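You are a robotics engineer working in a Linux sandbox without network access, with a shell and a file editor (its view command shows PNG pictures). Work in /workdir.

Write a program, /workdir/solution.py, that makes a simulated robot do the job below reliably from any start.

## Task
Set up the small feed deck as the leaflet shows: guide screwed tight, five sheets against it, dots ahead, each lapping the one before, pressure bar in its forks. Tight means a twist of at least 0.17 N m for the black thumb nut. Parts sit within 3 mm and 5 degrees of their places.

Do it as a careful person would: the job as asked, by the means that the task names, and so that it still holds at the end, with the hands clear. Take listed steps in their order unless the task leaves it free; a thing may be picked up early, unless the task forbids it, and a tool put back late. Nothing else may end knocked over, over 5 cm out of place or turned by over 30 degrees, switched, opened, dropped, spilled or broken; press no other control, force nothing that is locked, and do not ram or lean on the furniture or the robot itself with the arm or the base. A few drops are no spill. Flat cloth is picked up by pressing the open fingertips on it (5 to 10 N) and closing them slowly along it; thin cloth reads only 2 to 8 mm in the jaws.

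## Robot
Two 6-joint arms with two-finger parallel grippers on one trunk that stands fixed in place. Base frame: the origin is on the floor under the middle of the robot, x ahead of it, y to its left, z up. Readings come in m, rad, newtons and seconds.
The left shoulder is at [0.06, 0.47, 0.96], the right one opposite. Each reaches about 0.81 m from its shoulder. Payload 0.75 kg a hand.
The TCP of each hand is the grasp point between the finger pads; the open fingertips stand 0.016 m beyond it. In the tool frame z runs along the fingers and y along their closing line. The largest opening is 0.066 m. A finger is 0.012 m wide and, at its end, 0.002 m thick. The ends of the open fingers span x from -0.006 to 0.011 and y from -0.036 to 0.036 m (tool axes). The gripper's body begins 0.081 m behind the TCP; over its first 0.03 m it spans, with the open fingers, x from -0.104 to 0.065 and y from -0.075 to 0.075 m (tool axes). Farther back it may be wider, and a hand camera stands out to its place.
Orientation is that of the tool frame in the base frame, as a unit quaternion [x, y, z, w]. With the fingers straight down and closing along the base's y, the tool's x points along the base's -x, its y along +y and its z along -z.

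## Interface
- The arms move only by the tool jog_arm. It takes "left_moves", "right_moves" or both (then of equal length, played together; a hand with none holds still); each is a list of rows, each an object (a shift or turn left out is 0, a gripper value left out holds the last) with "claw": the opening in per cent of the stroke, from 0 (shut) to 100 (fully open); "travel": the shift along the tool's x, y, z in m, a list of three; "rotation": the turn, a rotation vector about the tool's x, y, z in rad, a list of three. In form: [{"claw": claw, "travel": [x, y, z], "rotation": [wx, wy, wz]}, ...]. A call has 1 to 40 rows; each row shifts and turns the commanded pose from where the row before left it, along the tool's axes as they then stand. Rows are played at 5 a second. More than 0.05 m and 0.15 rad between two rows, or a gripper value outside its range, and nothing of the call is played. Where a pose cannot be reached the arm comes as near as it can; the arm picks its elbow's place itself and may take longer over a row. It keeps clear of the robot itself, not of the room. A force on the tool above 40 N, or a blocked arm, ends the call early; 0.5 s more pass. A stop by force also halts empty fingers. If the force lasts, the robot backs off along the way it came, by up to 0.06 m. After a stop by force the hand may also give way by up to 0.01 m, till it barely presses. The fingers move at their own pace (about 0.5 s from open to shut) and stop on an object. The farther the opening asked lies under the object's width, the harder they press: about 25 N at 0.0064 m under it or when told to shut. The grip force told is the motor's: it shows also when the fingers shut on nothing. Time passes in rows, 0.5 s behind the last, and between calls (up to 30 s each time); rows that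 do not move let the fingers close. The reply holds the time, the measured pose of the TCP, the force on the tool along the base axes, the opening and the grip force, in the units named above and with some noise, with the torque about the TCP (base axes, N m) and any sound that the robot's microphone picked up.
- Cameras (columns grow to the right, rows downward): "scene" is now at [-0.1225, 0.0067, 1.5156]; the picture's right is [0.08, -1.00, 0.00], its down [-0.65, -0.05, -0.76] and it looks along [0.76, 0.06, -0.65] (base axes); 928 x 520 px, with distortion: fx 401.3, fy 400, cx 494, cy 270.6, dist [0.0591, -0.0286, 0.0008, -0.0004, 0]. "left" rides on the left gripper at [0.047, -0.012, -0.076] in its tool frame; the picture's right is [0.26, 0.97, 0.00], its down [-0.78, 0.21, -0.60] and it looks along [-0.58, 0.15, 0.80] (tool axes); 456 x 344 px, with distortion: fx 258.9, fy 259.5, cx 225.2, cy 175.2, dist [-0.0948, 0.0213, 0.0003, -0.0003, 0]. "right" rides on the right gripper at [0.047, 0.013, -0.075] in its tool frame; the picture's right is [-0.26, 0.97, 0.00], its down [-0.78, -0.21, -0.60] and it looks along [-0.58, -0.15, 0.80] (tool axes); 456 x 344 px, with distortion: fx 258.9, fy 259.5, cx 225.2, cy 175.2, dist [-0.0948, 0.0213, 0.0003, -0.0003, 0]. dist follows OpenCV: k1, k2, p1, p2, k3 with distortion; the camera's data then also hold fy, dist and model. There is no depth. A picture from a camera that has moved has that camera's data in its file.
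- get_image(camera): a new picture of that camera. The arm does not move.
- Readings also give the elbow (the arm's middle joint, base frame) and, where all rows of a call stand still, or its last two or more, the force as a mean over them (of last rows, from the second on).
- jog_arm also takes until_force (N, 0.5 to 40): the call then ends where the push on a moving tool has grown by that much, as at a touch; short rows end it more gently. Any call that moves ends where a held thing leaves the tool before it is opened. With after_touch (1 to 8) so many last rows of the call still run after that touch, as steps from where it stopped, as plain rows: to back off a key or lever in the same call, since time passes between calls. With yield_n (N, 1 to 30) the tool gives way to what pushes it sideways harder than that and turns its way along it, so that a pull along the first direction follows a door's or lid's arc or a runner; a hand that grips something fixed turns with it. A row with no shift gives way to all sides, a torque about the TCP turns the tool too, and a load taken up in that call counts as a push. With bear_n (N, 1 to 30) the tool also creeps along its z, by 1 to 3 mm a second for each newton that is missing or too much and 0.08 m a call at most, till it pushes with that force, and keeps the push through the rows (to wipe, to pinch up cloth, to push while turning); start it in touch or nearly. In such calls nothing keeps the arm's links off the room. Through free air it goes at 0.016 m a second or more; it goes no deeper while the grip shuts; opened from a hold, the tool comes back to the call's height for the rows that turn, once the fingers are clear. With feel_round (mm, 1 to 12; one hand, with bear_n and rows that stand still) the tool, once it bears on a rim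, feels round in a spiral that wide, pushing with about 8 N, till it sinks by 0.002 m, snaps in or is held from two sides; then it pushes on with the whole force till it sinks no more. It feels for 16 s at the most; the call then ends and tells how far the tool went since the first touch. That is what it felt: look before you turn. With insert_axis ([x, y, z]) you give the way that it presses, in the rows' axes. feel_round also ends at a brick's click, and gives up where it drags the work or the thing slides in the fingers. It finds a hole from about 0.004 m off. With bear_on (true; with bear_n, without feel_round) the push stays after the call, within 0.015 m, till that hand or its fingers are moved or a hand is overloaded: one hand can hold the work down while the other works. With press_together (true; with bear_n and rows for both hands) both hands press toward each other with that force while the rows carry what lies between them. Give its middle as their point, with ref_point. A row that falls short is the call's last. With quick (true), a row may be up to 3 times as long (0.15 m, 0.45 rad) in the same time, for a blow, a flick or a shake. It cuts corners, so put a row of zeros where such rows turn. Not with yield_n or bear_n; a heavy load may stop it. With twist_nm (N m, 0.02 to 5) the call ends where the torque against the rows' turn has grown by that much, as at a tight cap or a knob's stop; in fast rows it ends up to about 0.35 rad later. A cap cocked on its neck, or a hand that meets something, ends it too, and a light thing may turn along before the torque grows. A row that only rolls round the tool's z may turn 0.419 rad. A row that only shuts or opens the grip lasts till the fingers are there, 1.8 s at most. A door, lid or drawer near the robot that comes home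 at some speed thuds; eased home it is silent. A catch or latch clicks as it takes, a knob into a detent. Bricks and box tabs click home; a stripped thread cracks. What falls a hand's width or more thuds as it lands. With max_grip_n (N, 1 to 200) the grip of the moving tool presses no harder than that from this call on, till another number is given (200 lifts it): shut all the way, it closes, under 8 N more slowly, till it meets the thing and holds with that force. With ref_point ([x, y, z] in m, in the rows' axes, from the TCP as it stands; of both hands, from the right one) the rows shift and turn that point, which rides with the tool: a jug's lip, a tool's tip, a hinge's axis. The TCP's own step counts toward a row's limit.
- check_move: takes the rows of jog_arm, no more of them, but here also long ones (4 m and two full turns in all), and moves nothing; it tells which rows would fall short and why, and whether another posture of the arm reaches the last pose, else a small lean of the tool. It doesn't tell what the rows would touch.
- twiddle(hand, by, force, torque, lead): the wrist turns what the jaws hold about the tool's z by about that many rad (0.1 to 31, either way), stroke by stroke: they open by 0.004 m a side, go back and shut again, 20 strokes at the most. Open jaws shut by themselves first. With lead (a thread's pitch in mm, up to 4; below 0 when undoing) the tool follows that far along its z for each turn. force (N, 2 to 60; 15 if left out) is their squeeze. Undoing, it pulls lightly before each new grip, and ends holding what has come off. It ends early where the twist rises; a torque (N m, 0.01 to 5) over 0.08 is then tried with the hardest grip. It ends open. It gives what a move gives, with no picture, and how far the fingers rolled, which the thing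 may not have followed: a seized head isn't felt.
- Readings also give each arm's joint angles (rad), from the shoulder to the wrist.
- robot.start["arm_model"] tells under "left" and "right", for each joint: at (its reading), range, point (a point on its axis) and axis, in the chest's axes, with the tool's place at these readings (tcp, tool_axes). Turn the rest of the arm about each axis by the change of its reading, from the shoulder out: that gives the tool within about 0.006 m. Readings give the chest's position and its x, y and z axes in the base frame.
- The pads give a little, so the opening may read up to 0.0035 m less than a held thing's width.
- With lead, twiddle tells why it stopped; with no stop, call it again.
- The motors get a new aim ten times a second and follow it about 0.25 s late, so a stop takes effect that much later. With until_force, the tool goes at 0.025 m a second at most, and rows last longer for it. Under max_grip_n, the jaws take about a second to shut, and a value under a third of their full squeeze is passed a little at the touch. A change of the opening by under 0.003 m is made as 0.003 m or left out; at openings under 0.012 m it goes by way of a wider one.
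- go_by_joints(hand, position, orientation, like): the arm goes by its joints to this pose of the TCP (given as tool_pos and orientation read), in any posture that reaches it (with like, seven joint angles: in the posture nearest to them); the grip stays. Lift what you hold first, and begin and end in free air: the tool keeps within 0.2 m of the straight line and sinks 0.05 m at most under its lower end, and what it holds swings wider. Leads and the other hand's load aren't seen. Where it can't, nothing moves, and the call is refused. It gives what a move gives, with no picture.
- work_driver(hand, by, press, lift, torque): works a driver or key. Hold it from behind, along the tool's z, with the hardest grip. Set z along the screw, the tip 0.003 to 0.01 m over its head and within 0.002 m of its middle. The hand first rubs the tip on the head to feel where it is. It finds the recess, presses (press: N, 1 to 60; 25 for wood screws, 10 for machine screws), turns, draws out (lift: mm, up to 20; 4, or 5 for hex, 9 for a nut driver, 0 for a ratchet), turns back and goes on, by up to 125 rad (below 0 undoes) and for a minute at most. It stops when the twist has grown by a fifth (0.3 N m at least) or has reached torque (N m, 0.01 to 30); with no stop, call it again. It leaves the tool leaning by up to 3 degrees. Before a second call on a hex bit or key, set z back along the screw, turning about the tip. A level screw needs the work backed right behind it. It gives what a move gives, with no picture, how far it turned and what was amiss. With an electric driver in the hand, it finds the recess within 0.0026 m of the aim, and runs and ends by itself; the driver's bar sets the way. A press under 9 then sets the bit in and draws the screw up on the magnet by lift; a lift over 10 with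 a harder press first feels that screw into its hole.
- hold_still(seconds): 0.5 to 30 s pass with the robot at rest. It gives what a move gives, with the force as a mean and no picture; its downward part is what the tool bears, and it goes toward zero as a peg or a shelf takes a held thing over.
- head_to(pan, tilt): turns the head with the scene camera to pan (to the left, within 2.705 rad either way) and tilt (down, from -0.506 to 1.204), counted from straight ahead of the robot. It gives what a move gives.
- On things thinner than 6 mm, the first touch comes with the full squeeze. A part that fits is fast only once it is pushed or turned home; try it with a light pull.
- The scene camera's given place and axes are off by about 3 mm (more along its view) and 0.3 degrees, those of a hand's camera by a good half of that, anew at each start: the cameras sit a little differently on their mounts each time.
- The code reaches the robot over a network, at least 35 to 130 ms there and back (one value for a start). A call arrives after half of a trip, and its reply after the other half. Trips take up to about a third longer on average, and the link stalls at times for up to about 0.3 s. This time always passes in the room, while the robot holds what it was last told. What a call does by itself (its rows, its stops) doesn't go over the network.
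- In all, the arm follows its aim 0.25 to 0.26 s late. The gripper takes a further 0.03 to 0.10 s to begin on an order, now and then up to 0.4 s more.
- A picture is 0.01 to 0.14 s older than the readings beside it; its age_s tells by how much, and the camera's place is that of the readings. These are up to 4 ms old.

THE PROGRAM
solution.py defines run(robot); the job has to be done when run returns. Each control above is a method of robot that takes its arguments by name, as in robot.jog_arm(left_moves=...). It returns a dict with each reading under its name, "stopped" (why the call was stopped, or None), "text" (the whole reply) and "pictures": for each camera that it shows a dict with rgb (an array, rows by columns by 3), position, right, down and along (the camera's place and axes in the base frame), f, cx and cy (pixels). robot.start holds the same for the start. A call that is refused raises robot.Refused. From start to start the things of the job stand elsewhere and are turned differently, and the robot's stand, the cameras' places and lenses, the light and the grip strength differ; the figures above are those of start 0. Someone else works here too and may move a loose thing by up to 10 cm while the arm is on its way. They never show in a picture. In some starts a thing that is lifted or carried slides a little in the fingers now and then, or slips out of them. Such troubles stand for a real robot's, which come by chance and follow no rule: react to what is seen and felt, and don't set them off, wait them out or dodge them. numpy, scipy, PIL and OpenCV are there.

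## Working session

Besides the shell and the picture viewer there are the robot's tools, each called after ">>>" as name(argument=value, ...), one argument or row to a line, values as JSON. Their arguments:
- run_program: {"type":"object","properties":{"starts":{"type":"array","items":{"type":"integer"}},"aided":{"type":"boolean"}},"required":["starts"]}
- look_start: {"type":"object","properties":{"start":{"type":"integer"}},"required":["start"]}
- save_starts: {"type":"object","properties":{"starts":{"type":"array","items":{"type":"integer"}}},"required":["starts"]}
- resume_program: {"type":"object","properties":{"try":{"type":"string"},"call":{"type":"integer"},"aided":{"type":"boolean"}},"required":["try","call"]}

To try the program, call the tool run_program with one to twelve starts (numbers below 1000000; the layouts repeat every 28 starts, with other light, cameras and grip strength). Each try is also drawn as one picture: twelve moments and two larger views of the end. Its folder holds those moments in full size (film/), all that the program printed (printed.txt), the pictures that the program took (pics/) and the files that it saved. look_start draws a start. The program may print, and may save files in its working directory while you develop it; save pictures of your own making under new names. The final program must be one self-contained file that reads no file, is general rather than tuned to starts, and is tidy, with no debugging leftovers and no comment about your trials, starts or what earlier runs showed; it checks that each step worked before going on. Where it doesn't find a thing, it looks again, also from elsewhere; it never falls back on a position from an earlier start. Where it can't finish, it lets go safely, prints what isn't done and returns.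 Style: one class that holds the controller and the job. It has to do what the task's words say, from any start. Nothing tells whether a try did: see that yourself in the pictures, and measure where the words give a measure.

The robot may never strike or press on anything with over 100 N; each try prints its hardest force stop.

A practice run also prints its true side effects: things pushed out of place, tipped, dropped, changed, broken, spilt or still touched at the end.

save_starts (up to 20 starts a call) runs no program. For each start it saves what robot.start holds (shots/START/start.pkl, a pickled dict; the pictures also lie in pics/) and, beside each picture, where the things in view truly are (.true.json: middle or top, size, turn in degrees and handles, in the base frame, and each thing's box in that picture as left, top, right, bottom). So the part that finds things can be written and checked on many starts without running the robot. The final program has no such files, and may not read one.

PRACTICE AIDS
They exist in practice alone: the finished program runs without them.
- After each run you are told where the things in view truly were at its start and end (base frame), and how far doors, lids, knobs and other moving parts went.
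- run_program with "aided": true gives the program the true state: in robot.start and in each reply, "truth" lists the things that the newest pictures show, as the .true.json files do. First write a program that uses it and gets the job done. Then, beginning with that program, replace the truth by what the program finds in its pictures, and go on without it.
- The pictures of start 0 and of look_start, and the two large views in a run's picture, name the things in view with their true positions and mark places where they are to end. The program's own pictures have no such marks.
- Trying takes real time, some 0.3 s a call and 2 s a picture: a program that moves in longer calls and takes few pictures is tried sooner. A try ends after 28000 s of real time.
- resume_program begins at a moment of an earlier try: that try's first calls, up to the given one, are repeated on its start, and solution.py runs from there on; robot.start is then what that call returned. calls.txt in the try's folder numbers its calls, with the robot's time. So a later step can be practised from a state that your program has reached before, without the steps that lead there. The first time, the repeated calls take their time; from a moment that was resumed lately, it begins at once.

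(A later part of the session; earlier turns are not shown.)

>>> run_program(
  starts=[2],
  aided=true,
)

```text
start 2: the program ran to its end; ended at 29 s after 30 calls; force stops 0; side effects: none; picture: runs/003_start2/film.png
truly, at the start (base frame, m): small feed deck middle [0.434, -0.05, 0.774], turned -90.0 degrees; aluminium guide middle [0.429, -0.245, 0.746], turned -90.0 degrees; small tag sheet middle [0.368, 0.14, 0.746], turned 2.0 degrees; small tag sheet middle [0.368, 0.224, 0.746], turned -1.0 degrees; small tag sheet middle [0.368, 0.308, 0.746], turned 1.0 degrees; small tag sheet middle [0.548, 0.198, 0.746], turned -2.0 degrees; small tag sheet middle [0.548, 0.282, 0.746], turned 1.0 degrees; pressure bar middle [0.46, -0.399, 0.758], turned 0.0 degrees; black thumb nut middle [0.419, -0.341, 0.743], turned -122.0 degrees; black thumb nut middle [0.588, -0.275, 0.743], turned 169.0 degrees; feed deck board middle [0.539, -0.05, 0.742], turned -90.0 degrees; feed deck leaflet middle [0.714, -0.049, 0.869], turned -90.0 degrees
truly, at the end (base frame, m): small feed deck middle [0.434, -0.05, 0.774], turned -90.0 degrees; aluminium guide middle [0.429, -0.245, 0.746], turned -90.0 degrees; small tag sheet middle [0.368, 0.14, 0.746], turned 2.0 degrees; small tag sheet middle [0.368, 0.224, 0.746], turned -1.0 degrees; small tag sheet middle [0.368, 0.308, 0.746], turned 1.0 degrees; small tag sheet middle [0.548, 0.198, 0.746], turned -2.0 degrees; small tag sheet middle [0.548, 0.282, 0.746], turned 1.0 degrees; pressure bar middle [0.46, -0.399, 0.758], turned 0.0 degrees; black thumb nut middle [0.419, -0.341, 0.743], turned -122.0 degrees; black thumb nut middle [0.588, -0.275, 0.743], turned 169.0 degrees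; folded red t-shirt middle [0.431, -0.575, 0.761], turned -89.0 degrees; folded red t-shirt middle [0.43, -0.583, 0.74], turned -91.0 degrees
 -0.11  0.  ] [4.0, 0.3, 1.0] None []
time_s: 5.9
left_tool_pos: [0.2992, 0.4489, 0.9998]
left_orientation: [0.0, 1.0, -0.007, 0.001]
left_wrist_force: [3.5, -1.3, 0.7]
left_wrist_torque: [0.04, -0.06, 0.05]
left_gripper_width: 0.0659
left_gripper_force: 0.1
left_joint angles: [0.077, -0.374, 0.0, 2.15, 0.014, 1.361, 0.073]
left_elbow: [0.0061, 0.4739, 1.2608]
right_tool_pos: [0.2992, -0.4482, 0.9981]
right_orientation: [-0.002, 1.0, 0.007, 0.001]
right_wrist_force: [3.9, 0.2, 1.1]
right_wrist_torque: [-0.05, 0.06, -0.08]
right_gripper_width: 0.0659
right_gripper_force: 0.1
right_joint angles: [0.079, -0.372, 0.0, 2.155, 0.014, 1.356, 0.072]
right_elbow: [0.0071, -0.474, 1.261]
chest position: [0.0001, 0.0, 0.96]
chest axes: [[1.0, 0.0, 0.0], [0.0, 1.0, 0.0], [0.0, 0.0, 1.0]]
head pan, tilt: [0.002, 0.752]
taken
right t 8.5 cmd [ 0.434 -0.15   1.   ] err [-1.5 -1.5  1.4] rot [0.34 0.34 0.34] [-5.8, -5.4, -3.2] None []
right t 10.0 cmd [ 0.6959 -0.1997  0.9802] err [-122.    24.1    9.3] rot [-0.31  8.81 -4.85] [-3.7, -1.9, -0.3] None []
right t 10.9 cmd [ 0.6959 -0.0997  0.9802] err [-121.7  -75.7    8.8] rot [-0.31  8.81 -4.85] [-3.4, -2.2, 0.3] None []
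right t 12.0 cmd [6.959e-01 3.000e-04 9.802e-01] err [-121.8 -175.2    8. ] rot [-0.29  8.69 -4.85] [-3.3, -1.7, -0.2] None []
right t 12.9 cmd [0.6959 0.1003 0.9802] err [-123.1 -272.3    8.1] rot [-0.33  8.69 -4.62] [-1.8, -2.1, 0.5] None []
right t 15.4 cmd [ 0.645  -0.1997  0.9102] err [-161.3 -262.6   12.2] rot [ 0.4   9.12 -5.08] [5.9, -0.5, -1.8] None []
right t 16.8 cmd [ 0.645  -0.0997  0.9102] err [-155.  -265.3   17.2] rot [ 0.28  8.4  -4.65] [-5.3, -0.9, 0.0] None []
right t 18.1 cmd [6.450e-01 3.000e-04 9.102e-01] err [-146.6 -266.9   16.2] rot [ 0.15  8.39 -4.56] [-5.5, -3.3, -0.9] None []
right t 19.6 cmd [0.645  0.1003 0.9102] err [-137.  -268.    15.6] rot [-0.2   8.47 -4.61] [-6.3, -3.9, -1.0] None []
right t 22.0 cmd [ 0.5977 -0.1997  0.8452] err [-168.5 -259.4   22.5] rot [ 0.53  8.77 -4.95] [4.5, 1.2, -0.8] None []
right t 23.3 cmd [ 0.5977 -0.0997  0.8452] err [-164.1 -262.    25.3] rot [ 0.31  8.29 -4.77] [-4.4, -1.3, -1.0] None []
right t 24.7 cmd [5.977e-01 3.000e-04 8.452e-01] err [-155.5 -263.6   24.6] rot [ 0.07  8.27 -4.69] [-3.7, -3.2, 0.7] None []
right t 26.0 cmd [0.5977 0.1003 0.8452] err [-146.1 -264.4   23.5] rot [-0.17  8.25 -4.61] [-4.6, -3.6, 0.0] None []
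right t 28.7 cmd [ 0.434 -0.15   1.   ] err [-139.5 -246.    46.3] rot [ 0.    8.38 -4.71] [3.3, 1.5, 0.5] None []
```

>>> save_starts(
  starts=[14,15,16,17,18,19,20,21,22,23,24,25,26,27],
)

```text
shots/14: start.pkl, pics/000_scene.true.json, pics/000_right.true.json, pics/000_left.true.json
shots/15: start.pkl, pics/000_scene.true.json, pics/000_right.true.json, pics/000_left.true.json
shots/16: start.pkl, pics/000_scene.true.json, pics/000_right.true.json, pics/000_left.true.json
shots/17: start.pkl, pics/000_scene.true.json, pics/000_right.true.json, pics/000_left.true.json
shots/18: start.pkl, pics/000_scene.true.json, pics/000_right.true.json, pics/000_left.true.json
shots/19: start.pkl, pics/000_scene.true.json, pics/000_right.true.json, pics/000_left.true.json
shots/20: start.pkl, pics/000_scene.true.json, pics/000_right.true.json, pics/000_left.true.json
shots/21: start.pkl, pics/000_scene.true.json, pics/000_right.true.json, pics/000_left.true.json
shots/22: start.pkl, pics/000_scene.true.json, pics/000_right.true.json, pics/000_left.true.json
shots/23: start.pkl, pics/000_scene.true.json, pics/000_right.true.json, pics/000_left.true.json
shots/24: start.pkl, pics/000_scene.true.json, pics/000_right.true.json, pics/000_left.true.json
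shots/25: start.pkl, pics/000_scene.true.json, pics/000_right.true.json, pics/000_left.true.json
shots/26: start.pkl, pics/000_scene.true.json, pics/000_right.true.json, pics/000_left.true.json
shots/27: start.pkl, pics/000_scene.true.json, pics/000_right.true.json, pics/000_left.true.json
```

```bash
cd /workdir; ls runs/003_start2 runs/003_start2/pics; head -c 2500 runs/003_start2/printed.txt; cat runs/003_start2/calls.txt | head -8
```

```text
runs/003_start2:
calls.txt
film
film.png
pics
printed.txt
solution.py

runs/003_start2/pics:
000_left.json
000_left.png
000_right.json
000_right.png
000_scene.json
000_scene.png
005_scene.json
005_scene.png
008_right.json
008_right.png
010_right.json
010_right.png
013_right.json
013_right.png
015_right.json
015_right.png
017_right.json
017_right.png
020_right.json
020_right.png
022_right.json
022_right.png
024_right.json
024_right.png
027_right.json
027_right.png
029_right.json
029_right.png
031_right.json
031_right.png
033_right.json
033_right.png
[{'name': 'small feed deck', 'centre': [0.434, -0.05, 0.774], 'size': [0.26, 0.29, 0.076], 'yaw': -90.0, 'tilt': 0, 'foot_top_z': [0.736, 0.812]}, {'name': 'aluminium guide', 'centre': [0.429, -0.245, 0.746], 'size': [0.055, 0.22, 0.021], 'yaw': -90.0, 'tilt': 0, 'foot_top_z': [0.736, 0.757]}, {'name': 'small tag sheet', 'centre': [0.368, 0.14, 0.746], 'size': [0.16, 0.054, 0.003], 'yaw': 2.0, 'tilt': 0, 'foot_top_z': [0.745, 0.748]}, {'name': 'small tag sheet', 'centre': [0.368, 0.224, 0.746], 'size': [0.16, 0.054, 0.003], 'yaw': -1.0, 'tilt': 0, 'foot_top_z': [0.745, 0.748]}, {'name': 'small tag sheet', 'centre': [0.368, 0.308, 0.746], 'size': [0.16, 0.054, 0.003], 'yaw': 1.0, 'tilt': 0, 'foot_top_z': [0.745, 0.748]}, {'name': 'small tag sheet', 'centre': [0.548, 0.198, 0.746], 'size':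 [0.16, 0.054, 0.003], 'yaw': -2.0, 'tilt': 0, 'foot_top_z': [0.745, 0.748]}, {'name': 'small tag sheet', 'centre': [0.548, 0.282, 0.746], 'size': [0.16, 0.054, 0.003], 'yaw': 1.0, 'tilt': 0, 'foot_top_z': [0.745, 0.748]}, {'name': 'pressure bar', 'centre': [0.46, -0.399, 0.758], 'size': [0.244, 0.044, 0.044], 'yaw': 0.0, 'tilt': 3, 'foot_top_z': [0.735, 0.781]}, {'name': 'black thumb nut', 'centre': [0.419, -0.341, 0.743], 'size': [0.025, 0.025, 0.014], 'yaw': -122.0, 'tilt': 0, 'foot_top_z': [0.736, 0.75]}, {'name': 'black thumb nut', 'centre': [0.588, -0.275, 0.743], 'size': [0.025, 0.025, 0.014], 'yaw': 169.0, 'tilt': 0, 'foot_top_z': [0.736, 0.75]}, {'name': 'feed deck board', 'centre': [0.539, -0.05, 0.742], 'size': [0.8, 0.56, 0.024], 'yaw': -90.0, 'tilt': 0, 'foot_top_z': [0.73, 0.754]}, {'name': 'feed deck leaflet', 'centre': [0.714, -0.049, 0.869], 'size': [0.42, 0.193, 0.265], 'yaw': -90.0, 'tilt': 0, 'foot_top_z': [0.736, 1.001]}]
left t 2.0 cmd [0.3  0.45 1.  ] err [ 0.3 -1.1  0.3] rot [-0.69 -0.23  0.11] [5.1, -0.5, 1.7] None []
time_s: 2.0
left_tool_pos: [0.3003, 0.4489, 1.0003]
left_orientation: [-0.001, 1.0, -0.006, 0.002]
left_wrist_force: [5.1, -0.5, 1.7]
left_wrist_torque: [0.07, -0.11, 0.07]
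left_gripper_width: 0.0659
left_gripper_force: 0.0
left_joint angles: [0.079, -0.372, 0.0, 2.149, 0.012, 1.361, 0.077]
left_elbow: [0.007, 0.4738, 1.2609]
right_tool_pos: [0.3454, -0.0698, 0.9906]
right_orientation: [-0.003, 1.0, -0.008, -0.005]
right_wrist_force: [2.9, 4.1, 2.4]
right_wrist_torque: [-0.05, 0.05, 0.03]
right_gripper_width: 0.0659
right_gripper_force: 0.0
right_joint angles: [0.951, 0.497, 0.0, 1.091, 0.0, 1.574, 0.944]
right_elbow: [0.173, -0.3111, 1 2.0 s jog_arm
2 4.7 s jog_arm
3 5.9 s head_to
4 6.0 s get_image
5 8.5 s jog_arm
6 10.0 s jog_arm
7 10.1 s get_image
8 10.9 s jog_arm
```

```bash
cd /workdir; python3 -c "
import cv2,numpy as np
im=cv2.imread('runs/003_start2/pics/005_scene.png')
cv2.imwrite('v/a.png',cv2.resize(im[90:400,270:720],None,fx=3.5,fy=3.5,interpolation=cv2.INTER_CUBIC))
im=cv2.imread('runs/003_start2/pics/008_right.png')
cv2.imwrite('v/b.png',cv2.resize(im[::-1,::-1],None,fx=2.5,fy=2.5,interpolation=cv2.INTER_CUBIC))
"
```

```text
(no output)
```

View /workdir/v/a.png

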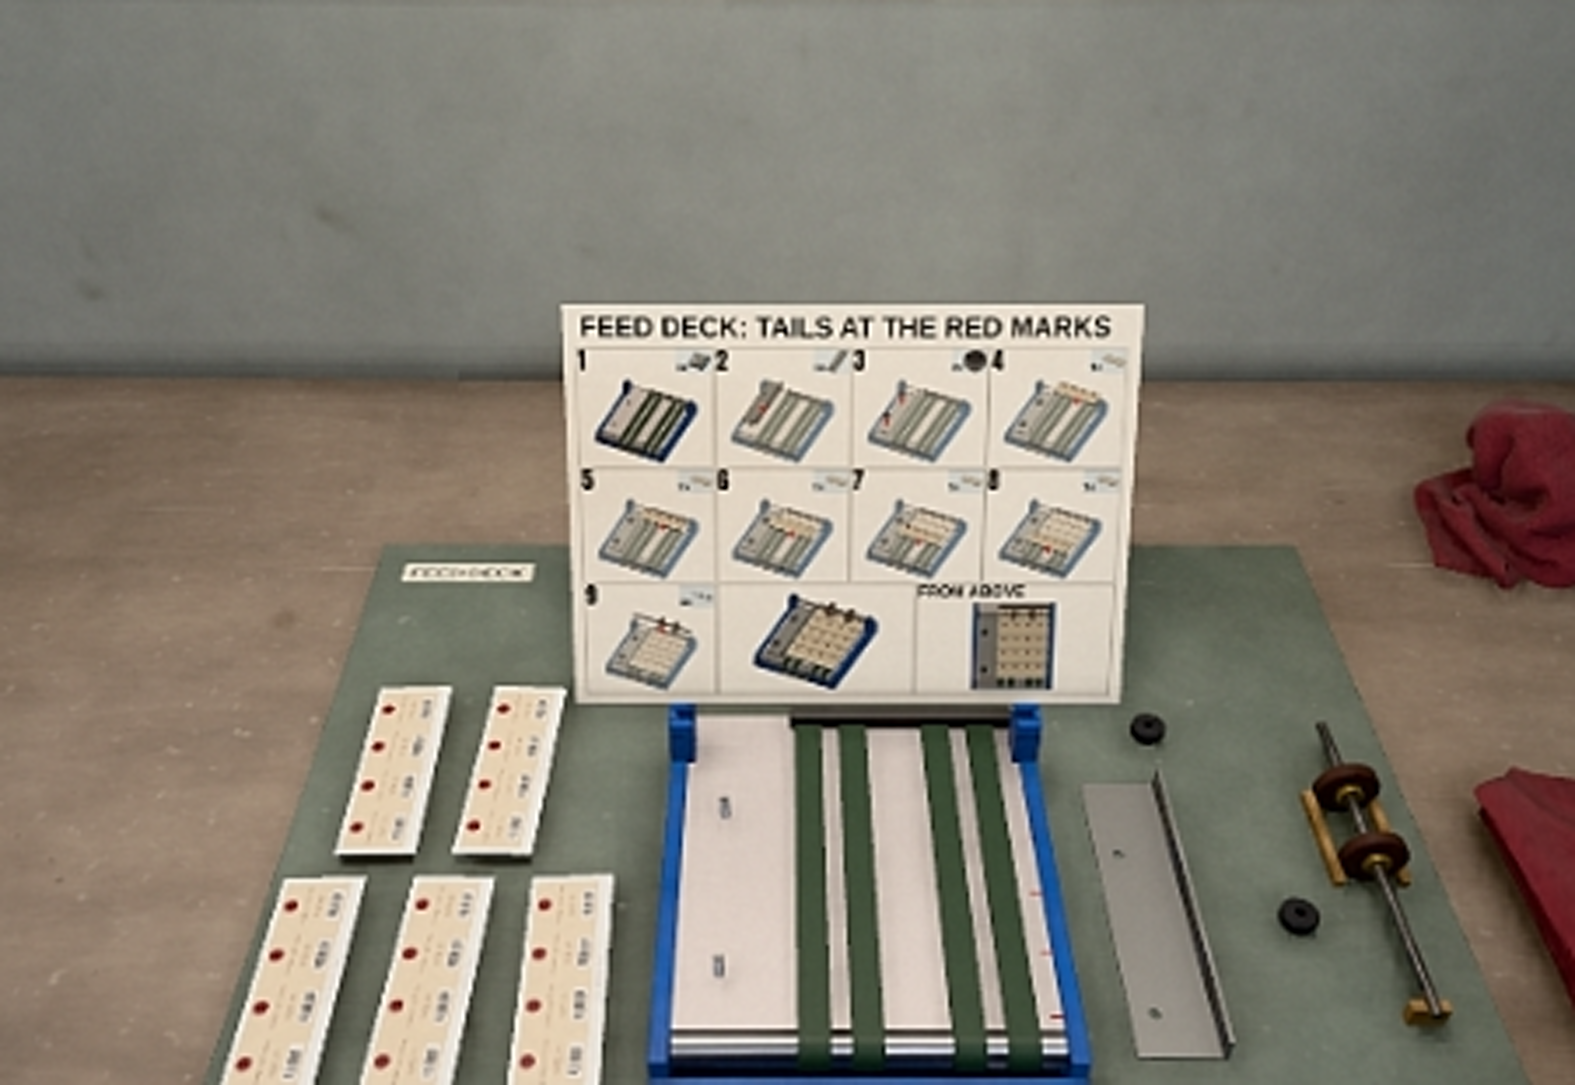

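View /workdir/v/b.png

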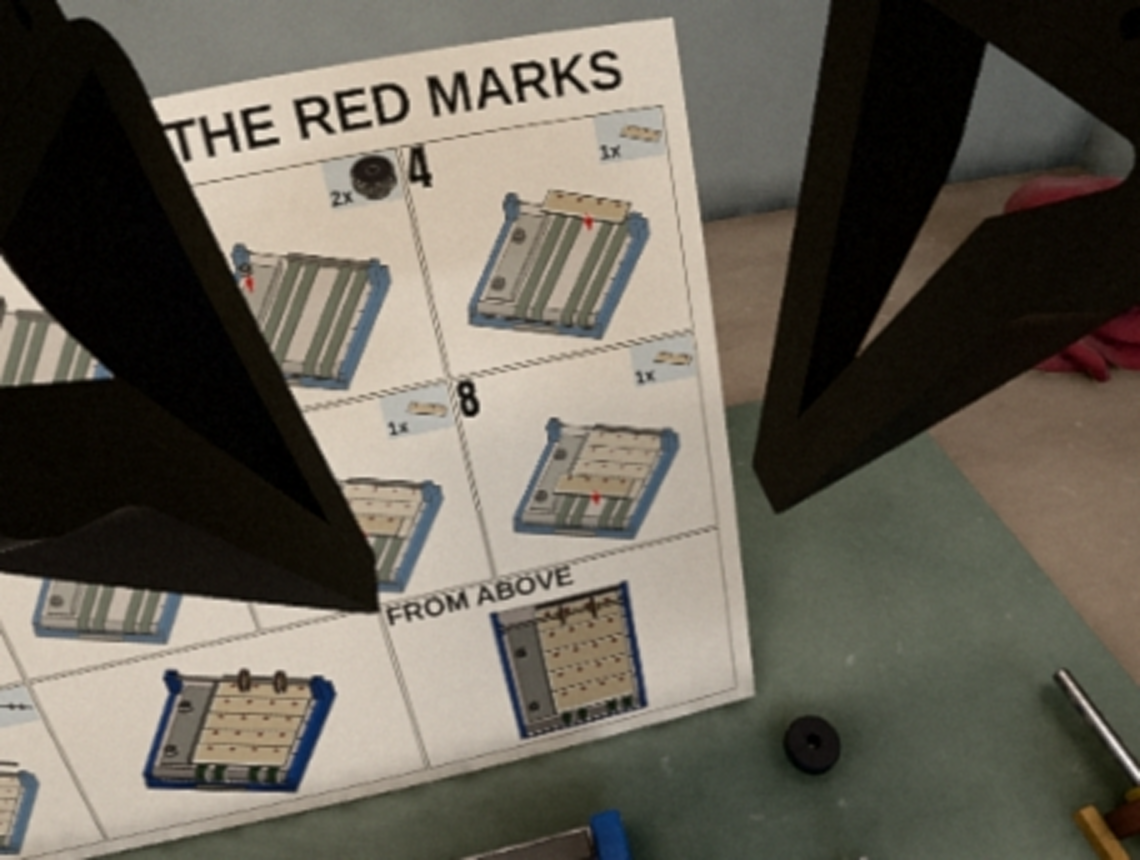

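```bash
cd /workdir; cat > truth.py <<'EOF'
import json,numpy as np
def things(i):
    seen={};
    for c in ['scene','left','right']:
        for t in json.load(open(f'shots/{i}/pics/000_{c}.true.json'))['things']:
            seen[(t['name'],tuple(t['centre']))]=t
    return list(seen.values())
if __name__=='__main__':
  for i in range(28):
    T=things(i); d=[t for t in T if t['name']=='small feed deck'][0]
    a=np.radians(d['yaw']+90); Rm=np.array([[np.cos(a),np.sin(a)],[-np.sin(a),np.cos(a)]])
    f=lambda n:[np.round(Rm@(np.array(t['centre'][:2])-d['centre'][:2])*1000).astype(int).tolist() for t in T if t['name']==n]
    st=np.array(d['centre'][:2])+Rm.T@[0.04,0.095]
    print(i,d['centre'],d['yaw'],'g',f('aluminium guide'),'b',f('pressure bar'),'n',f('black thumb nut'),'s',f('small tag sheet')[:1],len(f('small tag sheet')),'reach L %.3f R %.3f'%(np.hypot(*(st-[0.06,0.47])),np.hypot(*(st-[0.06,-0.47]))), set(t['name'] for t in T)-{'small feed deck','aluminium guide','pressure bar','black thumb nut','small tag sheet','feed deck board','feed deck leaflet','folded red t-shirt'} or '')
EOF
python3 truth.py
cat > base.py <<'EOF'
import numpy as np, time, pickle
from scipy.spatial.transform import Rotation as R
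import cv2
np.set_printoptions(suppress=True,precision=4,linewidth=200)
def pose(r,h): return np.array(r[h+'_tool_pos']), R.from_quat(r[h+'_orientation']).as_matrix()
DOWN=np.diag([-1.,1,-1])
SH={'left':np.array([0.06,0.47,0.96]),'right':np.array([0.06,-0.47,0.96])}
def rot(ax,deg): return R.from_euler(ax,deg,degrees=True).as_matrix()
def reach(h,p,Rm): return np.linalg.norm(np.array(p)-0.2*Rm[:,2]-SH[h])
class C:
    def __init__(s,robot):
        s.robot=robot; s.r=robot.start; s.log=[]
    def rows(s,h,p,Rm,step=0.04,n=None):
        p0,R0=pose(s.r,h)
        w=R.from_matrix(R0.T@Rm).as_rotvec()
        n=n or int(max(1,np.ceil(np.linalg.norm(p-p0)/step),np.ceil(np.linalg.norm(w)/0.13)))
        out=[];Rc=R0
        for i in range(n):
            out.append({'travel':(Rc.T@(p-p0)/n).tolist(),'rotation':(w/n).tolist()})
            Rc=Rc@R.from_rotvec(w/n).as_matrix()
        return out
    def go(s,h,p,Rm,step=0.04,say=True,**kw):
        p=np.array(p,float)
        rows=s.rows(h,p,Rm,step)
        s.r=s.robot.jog_arm(**{h+'_moves':rows},**kw)
        q,Q=pose(s.r,h)
        if say: print(h,'t',s.r['time_s'],'cmd',np.round(p,4),'reach %.3f'%reach(h,p,Rm),'err',np.round((q-p)*1000,1),'rot',np.round(np.degrees(R.from_matrix(Q@Rm.T).as_rotvec()),2),s.r[h+'_wrist_force'],s.r['stopped'])
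    def claw(s,h,w,**kw):
        s.r=s.robot.jog_arm(**{h+'_moves':[{'claw':float(np.clip(w/0.066*100,0,100))}]},**kw)
        print('claw',w,s.r[h+'_gripper_width'],s.r[h+'_gripper_force'])
    def pic(s,h,tag=''):
        r=s.robot.get_image(camera=h); s.log.append((tag,h,r['pictures'][h],{k:v for k,v in s.r.items() if k not in('pictures','text')},r.get('truth')))
        return r['pictures'][h]
    def save(s): pickle.dump(s.log,open('log.pkl','wb'))
    def cam_at(s,h,target,dist,pitch,yaw=0,tag=''):
        sg=1 if h=='left' else -1
        cp=np.array([0.047,-0.012*sg,-0.076]); al=np.array([-0.58,0.15*sg,0.80]); al/=np.linalg.norm(al)
        Rm=rot('z',yaw)@rot('y',pitch-54)@DOWN
        c=np.array(target)-dist*(Rm@al)
        if reach(h,c-Rm@cp,Rm)>0.6: print('out of reach',tag,reach(h,c-Rm@cp,Rm)); return
        s.go(h,c-Rm@cp,Rm); s.pic(h,tag)
EOF
cat base.py - > solution.py <<'EOF'
def run(robot):
    c=C(robot)
    T={t['name']:t for t in robot.start['truth']}
    d=np.array(T['small feed deck']['centre']); d[2]=0.736
    c.go('left',[0.3,0.45,1.0],DOWN)
    c.go('right',[0.3,-0.45,1.0],DOWN)
    robot.head_to(pan=-0.15,tilt=0.95); c.pic('scene')
    for i in range(6):
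        c.r=robot.jog_arm(right_moves=[{'travel':[0,0,0]}]); print('zero',c.r['right_tool_pos'])
    for i in range(10):
        c.r=robot.jog_arm(right_moves=[{'travel':[0,0.0005,0]}]); print('y.5',c.r['right_tool_pos'],c.r['right_wrist_force'])
    for i in range(10):
        c.r=robot.jog_arm(right_moves=[{'travel':[0,0,0.0005]}]); print('z.5',c.r['right_tool_pos'],c.r['right_wrist_force'])
    h='right'
    L=d+[0.28,0.0,0.133]
    c.go(h,[d[0],d[1]-0.1,0.95],DOWN)
    for dz,dy in ((-0.085,-0.13),(-0.085,-0.02),(-0.085,0.12),(0.05,0.05),(0.05,-0.05),(0.05,-0.15)):
        c.cam_at(h,L+[dz*0.728,dy,dz],0.15,25,25,'leaf')
    c.go(h,[d[0],d[1]-0.1,0.95],DOWN)
    c.cam_at(h,d+[0,0,0.04],0.3,75,11,'deck')
    c.cam_at(h,d+[0.11,-0.11,0.06],0.17,60,11,'fork')
    c.cam_at(h,d+[0.11,-0.11,0.06],0.17,45,-60,'fork')
    c.cam_at(h,d+[-0.05,-0.1,0.04],0.17,60,11,'marks')
    c.cam_at(h,d+[-0.07,0.09,0.04],0.15,45,50,'stud')
    c.cam_at(h,d+[0.05,0.09,0.04],0.15,45,50,'stud')
    c.go(h,[d[0],d[1]-0.1,0.95],DOWN)
    c.cam_at(h,d+[0,-0.195,0.0],0.2,70,11,'guide')
    c.cam_at(h,d+[-0.07,-0.195,0.0],0.15,50,11,'guide')
    c.cam_at(h,d+[0.03,-0.35,0.02],0.22,70,11,'bar')
    c.cam_at(h,d+[0.03,-0.35,0.02],0.2,45,-70,'bar')
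    n=np.array(T['black thumb nut']['centre'])
    c.cam_at(h,n,0.14,54,11,'nut')
    c.go('right',[0.3,-0.45,1.0],DOWN)
    h='left'
    c.cam_at(h,d+[-0.066,0.274,0.01],0.2,70,-11,'sheet')
    c.cam_at(h,d+[-0.14,0.274,0.01],0.17,40,-11,'sheet')
    c.cam_at(h,d+[-0.066,0.358,0.01],0.18,40,-80,'sheet')
    c.go('left',[0.3,0.45,1.0],DOWN)
    c.save()
EOF
```

```text
0 [0.544, -0.093, 0.774] -88.0 g [[-7, -195]] b [[22, -349]] n [[-46, -261], [47, -286]] s [[-63, 190]] 5 reach L 0.699 R 0.704 
1 [0.491, 0.003, 0.774] -89.0 g [[-3, -195]] b [[28, -349]] n [[69, -292], [139, -190]] s [[-66, 189]] 5 reach L 0.598 R 0.737 
2 [0.434, -0.05, 0.774] -90.0 g [[-5, -195]] b [[26, -349]] n [[-15, -291], [154, -225]] s [[-66, 190]] 5 reach L 0.593 R 0.661 
3 [0.527, -0.15, 0.774] -90.0 g [[-5, -195]] b [[25, -349]] n [[77, -260], [118, -270]] s [[-65, 190]] 5 reach L 0.730 R 0.655 
4 [0.451, -0.153, 0.774] -90.0 g [[-5, -195]] b [[25, -348]] n [[-159, -159], [-134, -309]] s [[-65, 190]] 5 reach L 0.682 R 0.596 
5 [0.477, -0.043, 0.774] -90.0 g [[-4, -195]] b [[27, -349]] n [[82, -264], [-135, -284]] s [[-66, 190]] 5 reach L 0.619 R 0.694 
6 [0.394, -0.141, 0.774] -90.0 g [[-5, -195]] b [[26, -349]] n [[-142, -190], [101, -289]] s [[-66, 189]] 5 reach L 0.637 R 0.565 
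7 [0.45, -0.098, 0.774] -90.0 g [[-5, -195]] b [[26, -349]] n [[-90, -292], [151, -256]] s [[-65, 189]] 5 reach L 0.639 R 0.635 
8 [0.402, 0.057, 0.774] -89.0 g [[-4, -195]] b [[26, -349]] n [[-123, -319], [88, -260]] s [[-65, 190]] 5 reach L 0.495 R 0.730 
9 [0.385, -0.095, 0.774] -89.0 g [[-3, -195]] b [[28, -349]] n [[19, -289], [-141, -197]] s [[-67, 189]] 5 reach L 0.594 R 0.595 
10 [0.377, -0.1, 0.774] -90.0 g [[-5, -195]] b [[25, -349]] n [[-144, -158], [135, -204]] s [[-65, 190]] 5 reach L 0.594 R 0.586 
11 [0.447, -0.047, 0.774] -90.0 g [[-5, -195]] b [[25, -348]] n [[-157, -180], [92, -293]] s [[-64, 190]] 5 reach L 0.600 R 0.671 
12 [0.575, -0.1, 0.774] -89.0 g [[-6, -195]] b [[23, -349]] n [[-155, -322], [-24, -296]] s [[-63, 190]] 5 reach L 0.729 R 0.723 
13 [0.453, 0.004, 0.774] -91.0 g [[-5, -195]] b [[26, -349]] n [[-120, -297], [99, -273]] s [[-66, 190]] 5 reach L 0.572 R 0.715 
14 [0.476, -0.095, 0.774] -90.0 g [[-6, -195]] b [[23, -349]] n [[113, -284], [52, -288]] s [[-64, 190]] 5 reach L 0.655 R 0.655 
15 [0.377, 0.05, 0.774] -90.0 g [[-5, -195]] b [[25, -349]] n [[78, -263], [-164, -201]] s [[-65, 190]] 5 reach L 0.483 R 0.711 
16 [0.493, 0.051, 0.774] -89.0 g [[-3, -195]] b [[88, -349]] n [[98, -280], [146, -262]] s [[-67, 190]] 5 reach L 0.572 R 0.776 
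17 [0.377, 0.0, 0.774] -90.0 g [[-5, -195]] b [[25, -349]] n [[94, -288], [141, -182]] s [[-65, 190]] 5 reach L 0.518 R 0.668 
18 [0.493, -0.145, 0.774] -90.0 g [[-5, -195]] b [[63, -350]] n [[40, -280], [112, -261]] s [[-64, 190]] 5 reach L 0.703 R 0.633 
19 [0.427, -0.05, 0.774] -90.0 g [[-5, -195]] b [[25, -349]] n [[78, -284], [157, -250]] s [[-65, 190]] 5 reach L 0.588 R 0.656 
20 [0.441, -0.044, 0.774] -91.0 g [[-5, -195]] b [[25, -349]] n [[-164, -313], [153, -227]] s [[-65, 190]] 5 reach L 0.596 R 0.670 
21 [0.482, 0.057, 0.774] -91.0 g [[-6, -195]] b [[25, -349]] n [[161, -287], [-98, -287]] s [[-65, 190]] 5 reach L 0.563 R 0.775 
22 [0.451, -0.041, 0.774] -92.0 g [[-4, -195]] b [[26, -348]] n [[-154, -307], [120, -256]] s [[-66, 190]] 5 reach L 0.602 R 0.679 
23 [0.527, -0.05, 0.774] -90.0 g [[-5, -195]] b [[25, -349]] n [[-158, -212], [-33, -278]] s [[-65, 190]] 5 reach L 0.662 R 0.723 
24 [0.379, -0.001, 0.774] -90.0 g [[-5, -195]] b [[24, -349]] n [[153, -282], [-132, -282]] s [[-65, 190]] 5 reach L 0.520 R 0.669 
25 [0.377, 0.0, 0.774] -90.0 g [[-5, -195]] b [[25, -349]] n [[-148, -252], [156, -172]] s [[-65, 190]] 5 reach L 0.518 R 0.668 
26 [0.427, 0.0, 0.774] -90.0 g [[-7, -172]] b [[25, -349]] n [[161, -288], [-9, -266]] s [[-65, 190]] 5 reach L 0.553 R 0.696 
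27 [0.475, -0.095, 0.774] -90.0 g [[-5, -195]] b [[24, -349]] n [[-114, -249], [50, -266]] s [[-65, 190]] 5 reach L 0.654 R 0.654 
```

>>> run_program(
  starts=[10],
  aided=true,
)

```text
start 10: the program ran to its end; ended at 75 s after 73 calls; force stops 0; side effects: none; picture: runs/005_start10/film.png
truly, at the start (base frame, m): small feed deck middle [0.377, -0.1, 0.774], turned -90.0 degrees; aluminium guide middle [0.372, -0.295, 0.746], turned -90.0 degrees; small tag sheet middle [0.312, 0.09, 0.746], turned 2.0 degrees; small tag sheet middle [0.312, 0.174, 0.746], turned -1.0 degrees; small tag sheet middle [0.312, 0.258, 0.746], turned 1.0 degrees; small tag sheet middle [0.492, 0.148, 0.746], turned -2.0 degrees; small tag sheet middle [0.492, 0.232, 0.746], turned 1.0 degrees; pressure bar middle [0.402, -0.449, 0.758], turned 0.0 degrees; black thumb nut middle [0.233, -0.258, 0.743], turned 98.0 degrees; black thumb nut middle [0.512, -0.304, 0.743], turned -109.0 degrees; feed deck board middle [0.482, -0.1, 0.742], turned -90.0 degrees
truly, at the end (base frame, m): small feed deck middle [0.377, -0.1, 0.774], turned -90.0 degrees; aluminium guide middle [0.372, -0.295, 0.746], turned -90.0 degrees; small tag sheet middle [0.312, 0.09, 0.746], turned 2.0 degrees; small tag sheet middle [0.312, 0.174, 0.746], turned -1.0 degrees; small tag sheet middle [0.312, 0.258, 0.746], turned 1.0 degrees; small tag sheet middle [0.492, 0.148, 0.746], turned -2.0 degrees; small tag sheet middle [0.492, 0.232, 0.746], turned 1.0 degrees; pressure bar middle [0.402, -0.449, 0.758], turned 0.0 degrees; black thumb nut middle [0.233, -0.258, 0.743], turned 98.0 degrees; black thumb nut middle [0.512, -0.304, 0.743], turned -109.0 degrees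; folded red t-shirt middle [0.381, -0.625, 0.761], turned -89.0 degrees; folded red t-shirt middle [0.38, -0.633, 0.74], turned -91.0 degrees
 5.   5.2 -0.8] rot [-0.29 -0.13  0.21] [-8.5, -9.8, 0.7] None
out of reach leaf 0.629695809625431
right t 35.1 cmd [ 0.6379 -0.1643  0.9381] reach 0.578 err [ -4.6  -7.4 -20.2] rot [-0.48  1.79 -0.68] [0.5, 0.7, -2.9] None
right t 36.4 cmd [ 0.6379 -0.2643  0.9381] reach 0.539 err [0.6 3.2 6.1] rot [ 0.82 -0.37 -0.11] [10.3, 3.8, -0.1] None
right t 38.5 cmd [ 0.377 -0.2    0.95 ] reach 0.458 err [1.  2.5 0.5] rot [-0.11 -1.72  0.8 ] [5.7, 4.9, 0.3] None
right t 39.9 cmd [ 0.312  -0.079   0.9748] reach 0.555 err [-2.8 -4.1  2.8] rot [-0.07 -0.42 -0.25] [-5.6, -5.7, -2.6] None
right t 41.7 cmd [ 0.4402 -0.2053  0.8611] reach 0.493 err [3.3 5.3 6.4] rot [ 0.89  0.19 -0.24] [0.5, -0.6, 1.7] None
right t 44.5 cmd [ 0.4685 -0.1509  0.8473] reach 0.530 err [-2.4 -4.2 -6. ] rot [-0.38  0.51  0.55] [-5.1, -4.9, 0.9] None
right t 47.1 cmd [ 0.2802 -0.1953  0.8411] reach 0.377 err [ 2.4  0.5 -3.7] rot [-0.57 -0.42 -0.74] [3.8, 4.8, -2.4] None
right t 49.1 cmd [ 0.2691 -0.0388  0.8133] reach 0.452 err [-2.2 -5.1  3.4] rot [-0.06 -0.13 -0.32] [-1.5, -5.0, 1.7] None
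right t 50.6 cmd [ 0.3891 -0.0388  0.8133] reach 0.514 err [-2.5  4.7 -3.9] rot [-0.04 -0.02  0.35] [-4.5, -5.3, 1.3] None
right t 52.7 cmd [ 0.377 -0.2    0.95 ] reach 0.458 err [ 1.8  5.7 -3. ] rot [0.   0.34 0.8 ] [5.4, 4.4, -0.6] None
right t 54.0 cmd [ 0.3311 -0.2856  0.8359] reach 0.385 err [2.4 0.6 5.1] rot [ 0.85 -0.8  -0.56] [0.6, 1.4, 2.1] None
right t 55.3 cmd [ 0.2628 -0.2929  0.7772] reach 0.258 err [-2.3 -3.8  0. ] rot [-0.49  1.07  0.01] [2.4, 2.4, -3.8] None
right t 57.0 cmd [ 0.354  -0.4389  0.8745] reach 0.366 err [-5.3  2.5 -1.1] rot [ 0.67 -0.57 -0.07] [-4.9, -0.6, -0.1] None
right t 60.1 cmd [ 0.3961 -0.3674  0.8282] reach 0.357 err [ 0.3 -2.1  2.6] rot [0.09 0.54 0.06] [-4.3, -1.9, 2.2] None
right t 63.0 cmd [ 0.4767 -0.3017  0.7791] reach 0.450 err [ 0.8 -0.5  0.6] rot [-0.45 -0.16 -0.22] [-5.5, -2.3, 1.6] None
right t 65.3 cmd [ 0.3  -0.45  1.  ] reach 0.340 err [ 5.4  1.2 -5.3] rot [ 0.57 -0.11  0.34] [3.1, 0.4, 0.6] None
left t 67.7 cmd [0.2651 0.1646 0.8459] reach 0.416 err [ 3.   2.8 -0.8] rot [ 0.53 -0.69 -0.44] [-4.0, 5.3, 0.6] None
left t 69.0 cmd [0.171  0.1731 0.7918] reach 0.296 err [35.2 -7.2 14.5] rot [ 2.15 10.11  0.46] [3.6, -5.0, -2.0] None
left t 71.6 cmd [0.2837 0.3265 0.7982] reach 0.238 err [-2.2 -3.3  3.5] rot [-0.58 -0.22 -0.08] [2.1, -2.4, -1.0] None
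left t 74.6 cmd [0.3  0.45 1.  ] reach 0.340 err [-1.   2.5 -4.5] rot [-0.46  1.26 -0.92] [-2.1, 0.1, -3.9] None
```

```bash
cd /workdir; head -30 runs/005_start10/printed.txt | cut -c1-130; ls runs/005_start10; cat > show.py <<'EOF'
import pickle,sys,cv2,numpy as np
def mosaic(ims,cols,out='v/a.png'):
    H=max(i.shape[0] for i in ims);W=max(i.shape[1] for i in ims)
    ims=[cv2.copyMakeBorder(i,0,H-i.shape[0],0,W-i.shape[1],cv2.BORDER_CONSTANT) for i in ims]
    while len(ims)%cols: ims.append(np.zeros_like(ims[0]))
    cv2.imwrite(out,np.vstack([np.hstack(ims[i:i+cols]) for i in range(0,len(ims),cols)]))
if __name__=='__main__':
    log=pickle.load(open(sys.argv[1]+'/log.pkl','rb'))
    if len(sys.argv)==2: print([(i,l[0],l[1]) for i,l in enumerate(log)]); sys.exit()
    idx=eval(sys.argv[2]); sc=float(sys.argv[3]); cols=int(sys.argv[4])
    ims=[]
    for i in idx:
        im=log[i][2]['rgb'][:,:,::-1]
        if log[i][1]!='scene': im=im[::-1,::-1]
        im=cv2.resize(np.ascontiguousarray(im),None,fx=sc,fy=sc,interpolation=cv2.INTER_CUBIC)
        cv2.putText(im,f'{i} {log[i][0]}',(5,18),0,0.6,(0,255,255),2); ims.append(im)
    mosaic(ims,cols,sys.argv[5] if len(sys.argv)>5 else 'v/a.png')
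EOF
python3 show.py runs/005_start10; python3 show.py runs/005_start10 "[1,2,3,4]" 2 2; python3 show.py runs/005_start10 "range(6,12)" 1.5 3 v/b.png;  python3 show.py runs/005_start10 "range(12,20)" 1.4 3 v/c.png
```

```text
left t 2.0 cmd [0.3  0.45 1.  ] reach 0.340 err [ 3.7  0.9 -0.3] rot [-0.34 -0.11  0.11] [4.3, -1.0, 1.3] None
right t 4.6 cmd [ 0.3  -0.45  1.  ] reach 0.340 err [1.2 2.4 1.1] rot [0.46 0.46 0.  ] [4.0, 0.2, 2.1] None
zero [0.3011, -0.4476, 1.0008]
zero [0.3011, -0.4477, 1.0007]
zero [0.301, -0.4477, 1.0007]
zero [0.3009, -0.4477, 1.0007]
zero [0.3009, -0.4477, 1.0006]
zero [0.3008, -0.4478, 1.0006]
y.5 [0.3009, -0.4478, 0.9997] [3.4, -0.2, 0.4]
y.5 [0.3009, -0.4478, 0.9996] [3.4, 1.0, 1.4]
y.5 [0.3004, -0.4478, 0.9995] [3.9, 1.4, 1.0]
y.5 [0.2998, -0.448, 0.9994] [4.8, 0.3, 2.1]
y.5 [0.2993, -0.448, 0.9992] [4.1, 0.0, 1.3]
y.5 [0.2994, -0.448, 0.9992] [4.2, -0.2, 0.6]
y.5 [0.2993, -0.448, 0.9992] [2.9, -0.3, 0.1]
y.5 [0.2993, -0.448, 0.9992] [3.5, -0.4, 0.6]
y.5 [0.2992, -0.4477, 0.9992] [2.4, -0.5, 0.3]
y.5 [0.2991, -0.4474, 0.9992] [2.8, -1.2, 1.0]
z.5 [0.299, -0.447, 0.9991] [2.6, -0.3, 1.4]
z.5 [0.2997, -0.4466, 0.9988] [2.7, -0.4, 1.2]
z.5 [0.2996, -0.4465, 0.9987] [3.6, -0.2, 1.5]
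z.5 [0.2997, -0.4465, 0.9986] [3.4, 0.3, 1.9]
z.5 [0.2996, -0.4465, 0.9985] [2.9, 1.4, 1.9]
z.5 [0.2998, -0.4467, 0.9978] [1.5, -0.1, 1.8]
z.5 [0.2997, -0.4467, 0.9977] [1.2, -0.1, 1.4]
z.5 [0.2999, -0.4466, 0.9974] [1.9, 0.1, 2.4]
z.5 [0.2999, -0.4466, 0.9973] [1.7, -0.1, 1.6]
z.5 [0.2996, -0.4466, 0.9967] [2.3, -0.1, 1.6]
right t 28.5 cmd [ 0.377 -0.2    0.95 ] reach 0.458 err [-1.9 -5.2 -3.3] rot [-0.34  0.57  0.11] [-3.7, -3.7, -1.4] None
right t 30.3 cmd [ 0.5396 -0.2443  0.8031] reach 0.433 err [0.2 4.8 2.1] rot [-0.07  0.06 -0.33] [-2.5, -0.9, 2.0] None
calls.txt
film
film.png
log.pkl
pics
printed.txt
solution.py
[(0, '', 'scene'), (1, 'leaf', 'right'), (2, 'leaf', 'right'), (3, 'leaf', 'right'), (4, 'leaf', 'right'), (5, 'leaf', 'right'), (6, 'deck', 'right'), (7, 'fork', 'right'), (8, 'fork', 'right'), (9, 'marks', 'right'), (10, 'stud', 'right'), (11, 'stud', 'right'), (12, 'guide', 'right'), (13, 'guide', 'right'), (14, 'bar', 'right'), (15, 'bar', 'right'), (16, 'nut', 'right'), (17, 'sheet', 'left'), (18, 'sheet', 'left'), (19, 'sheet', 'left')]
```

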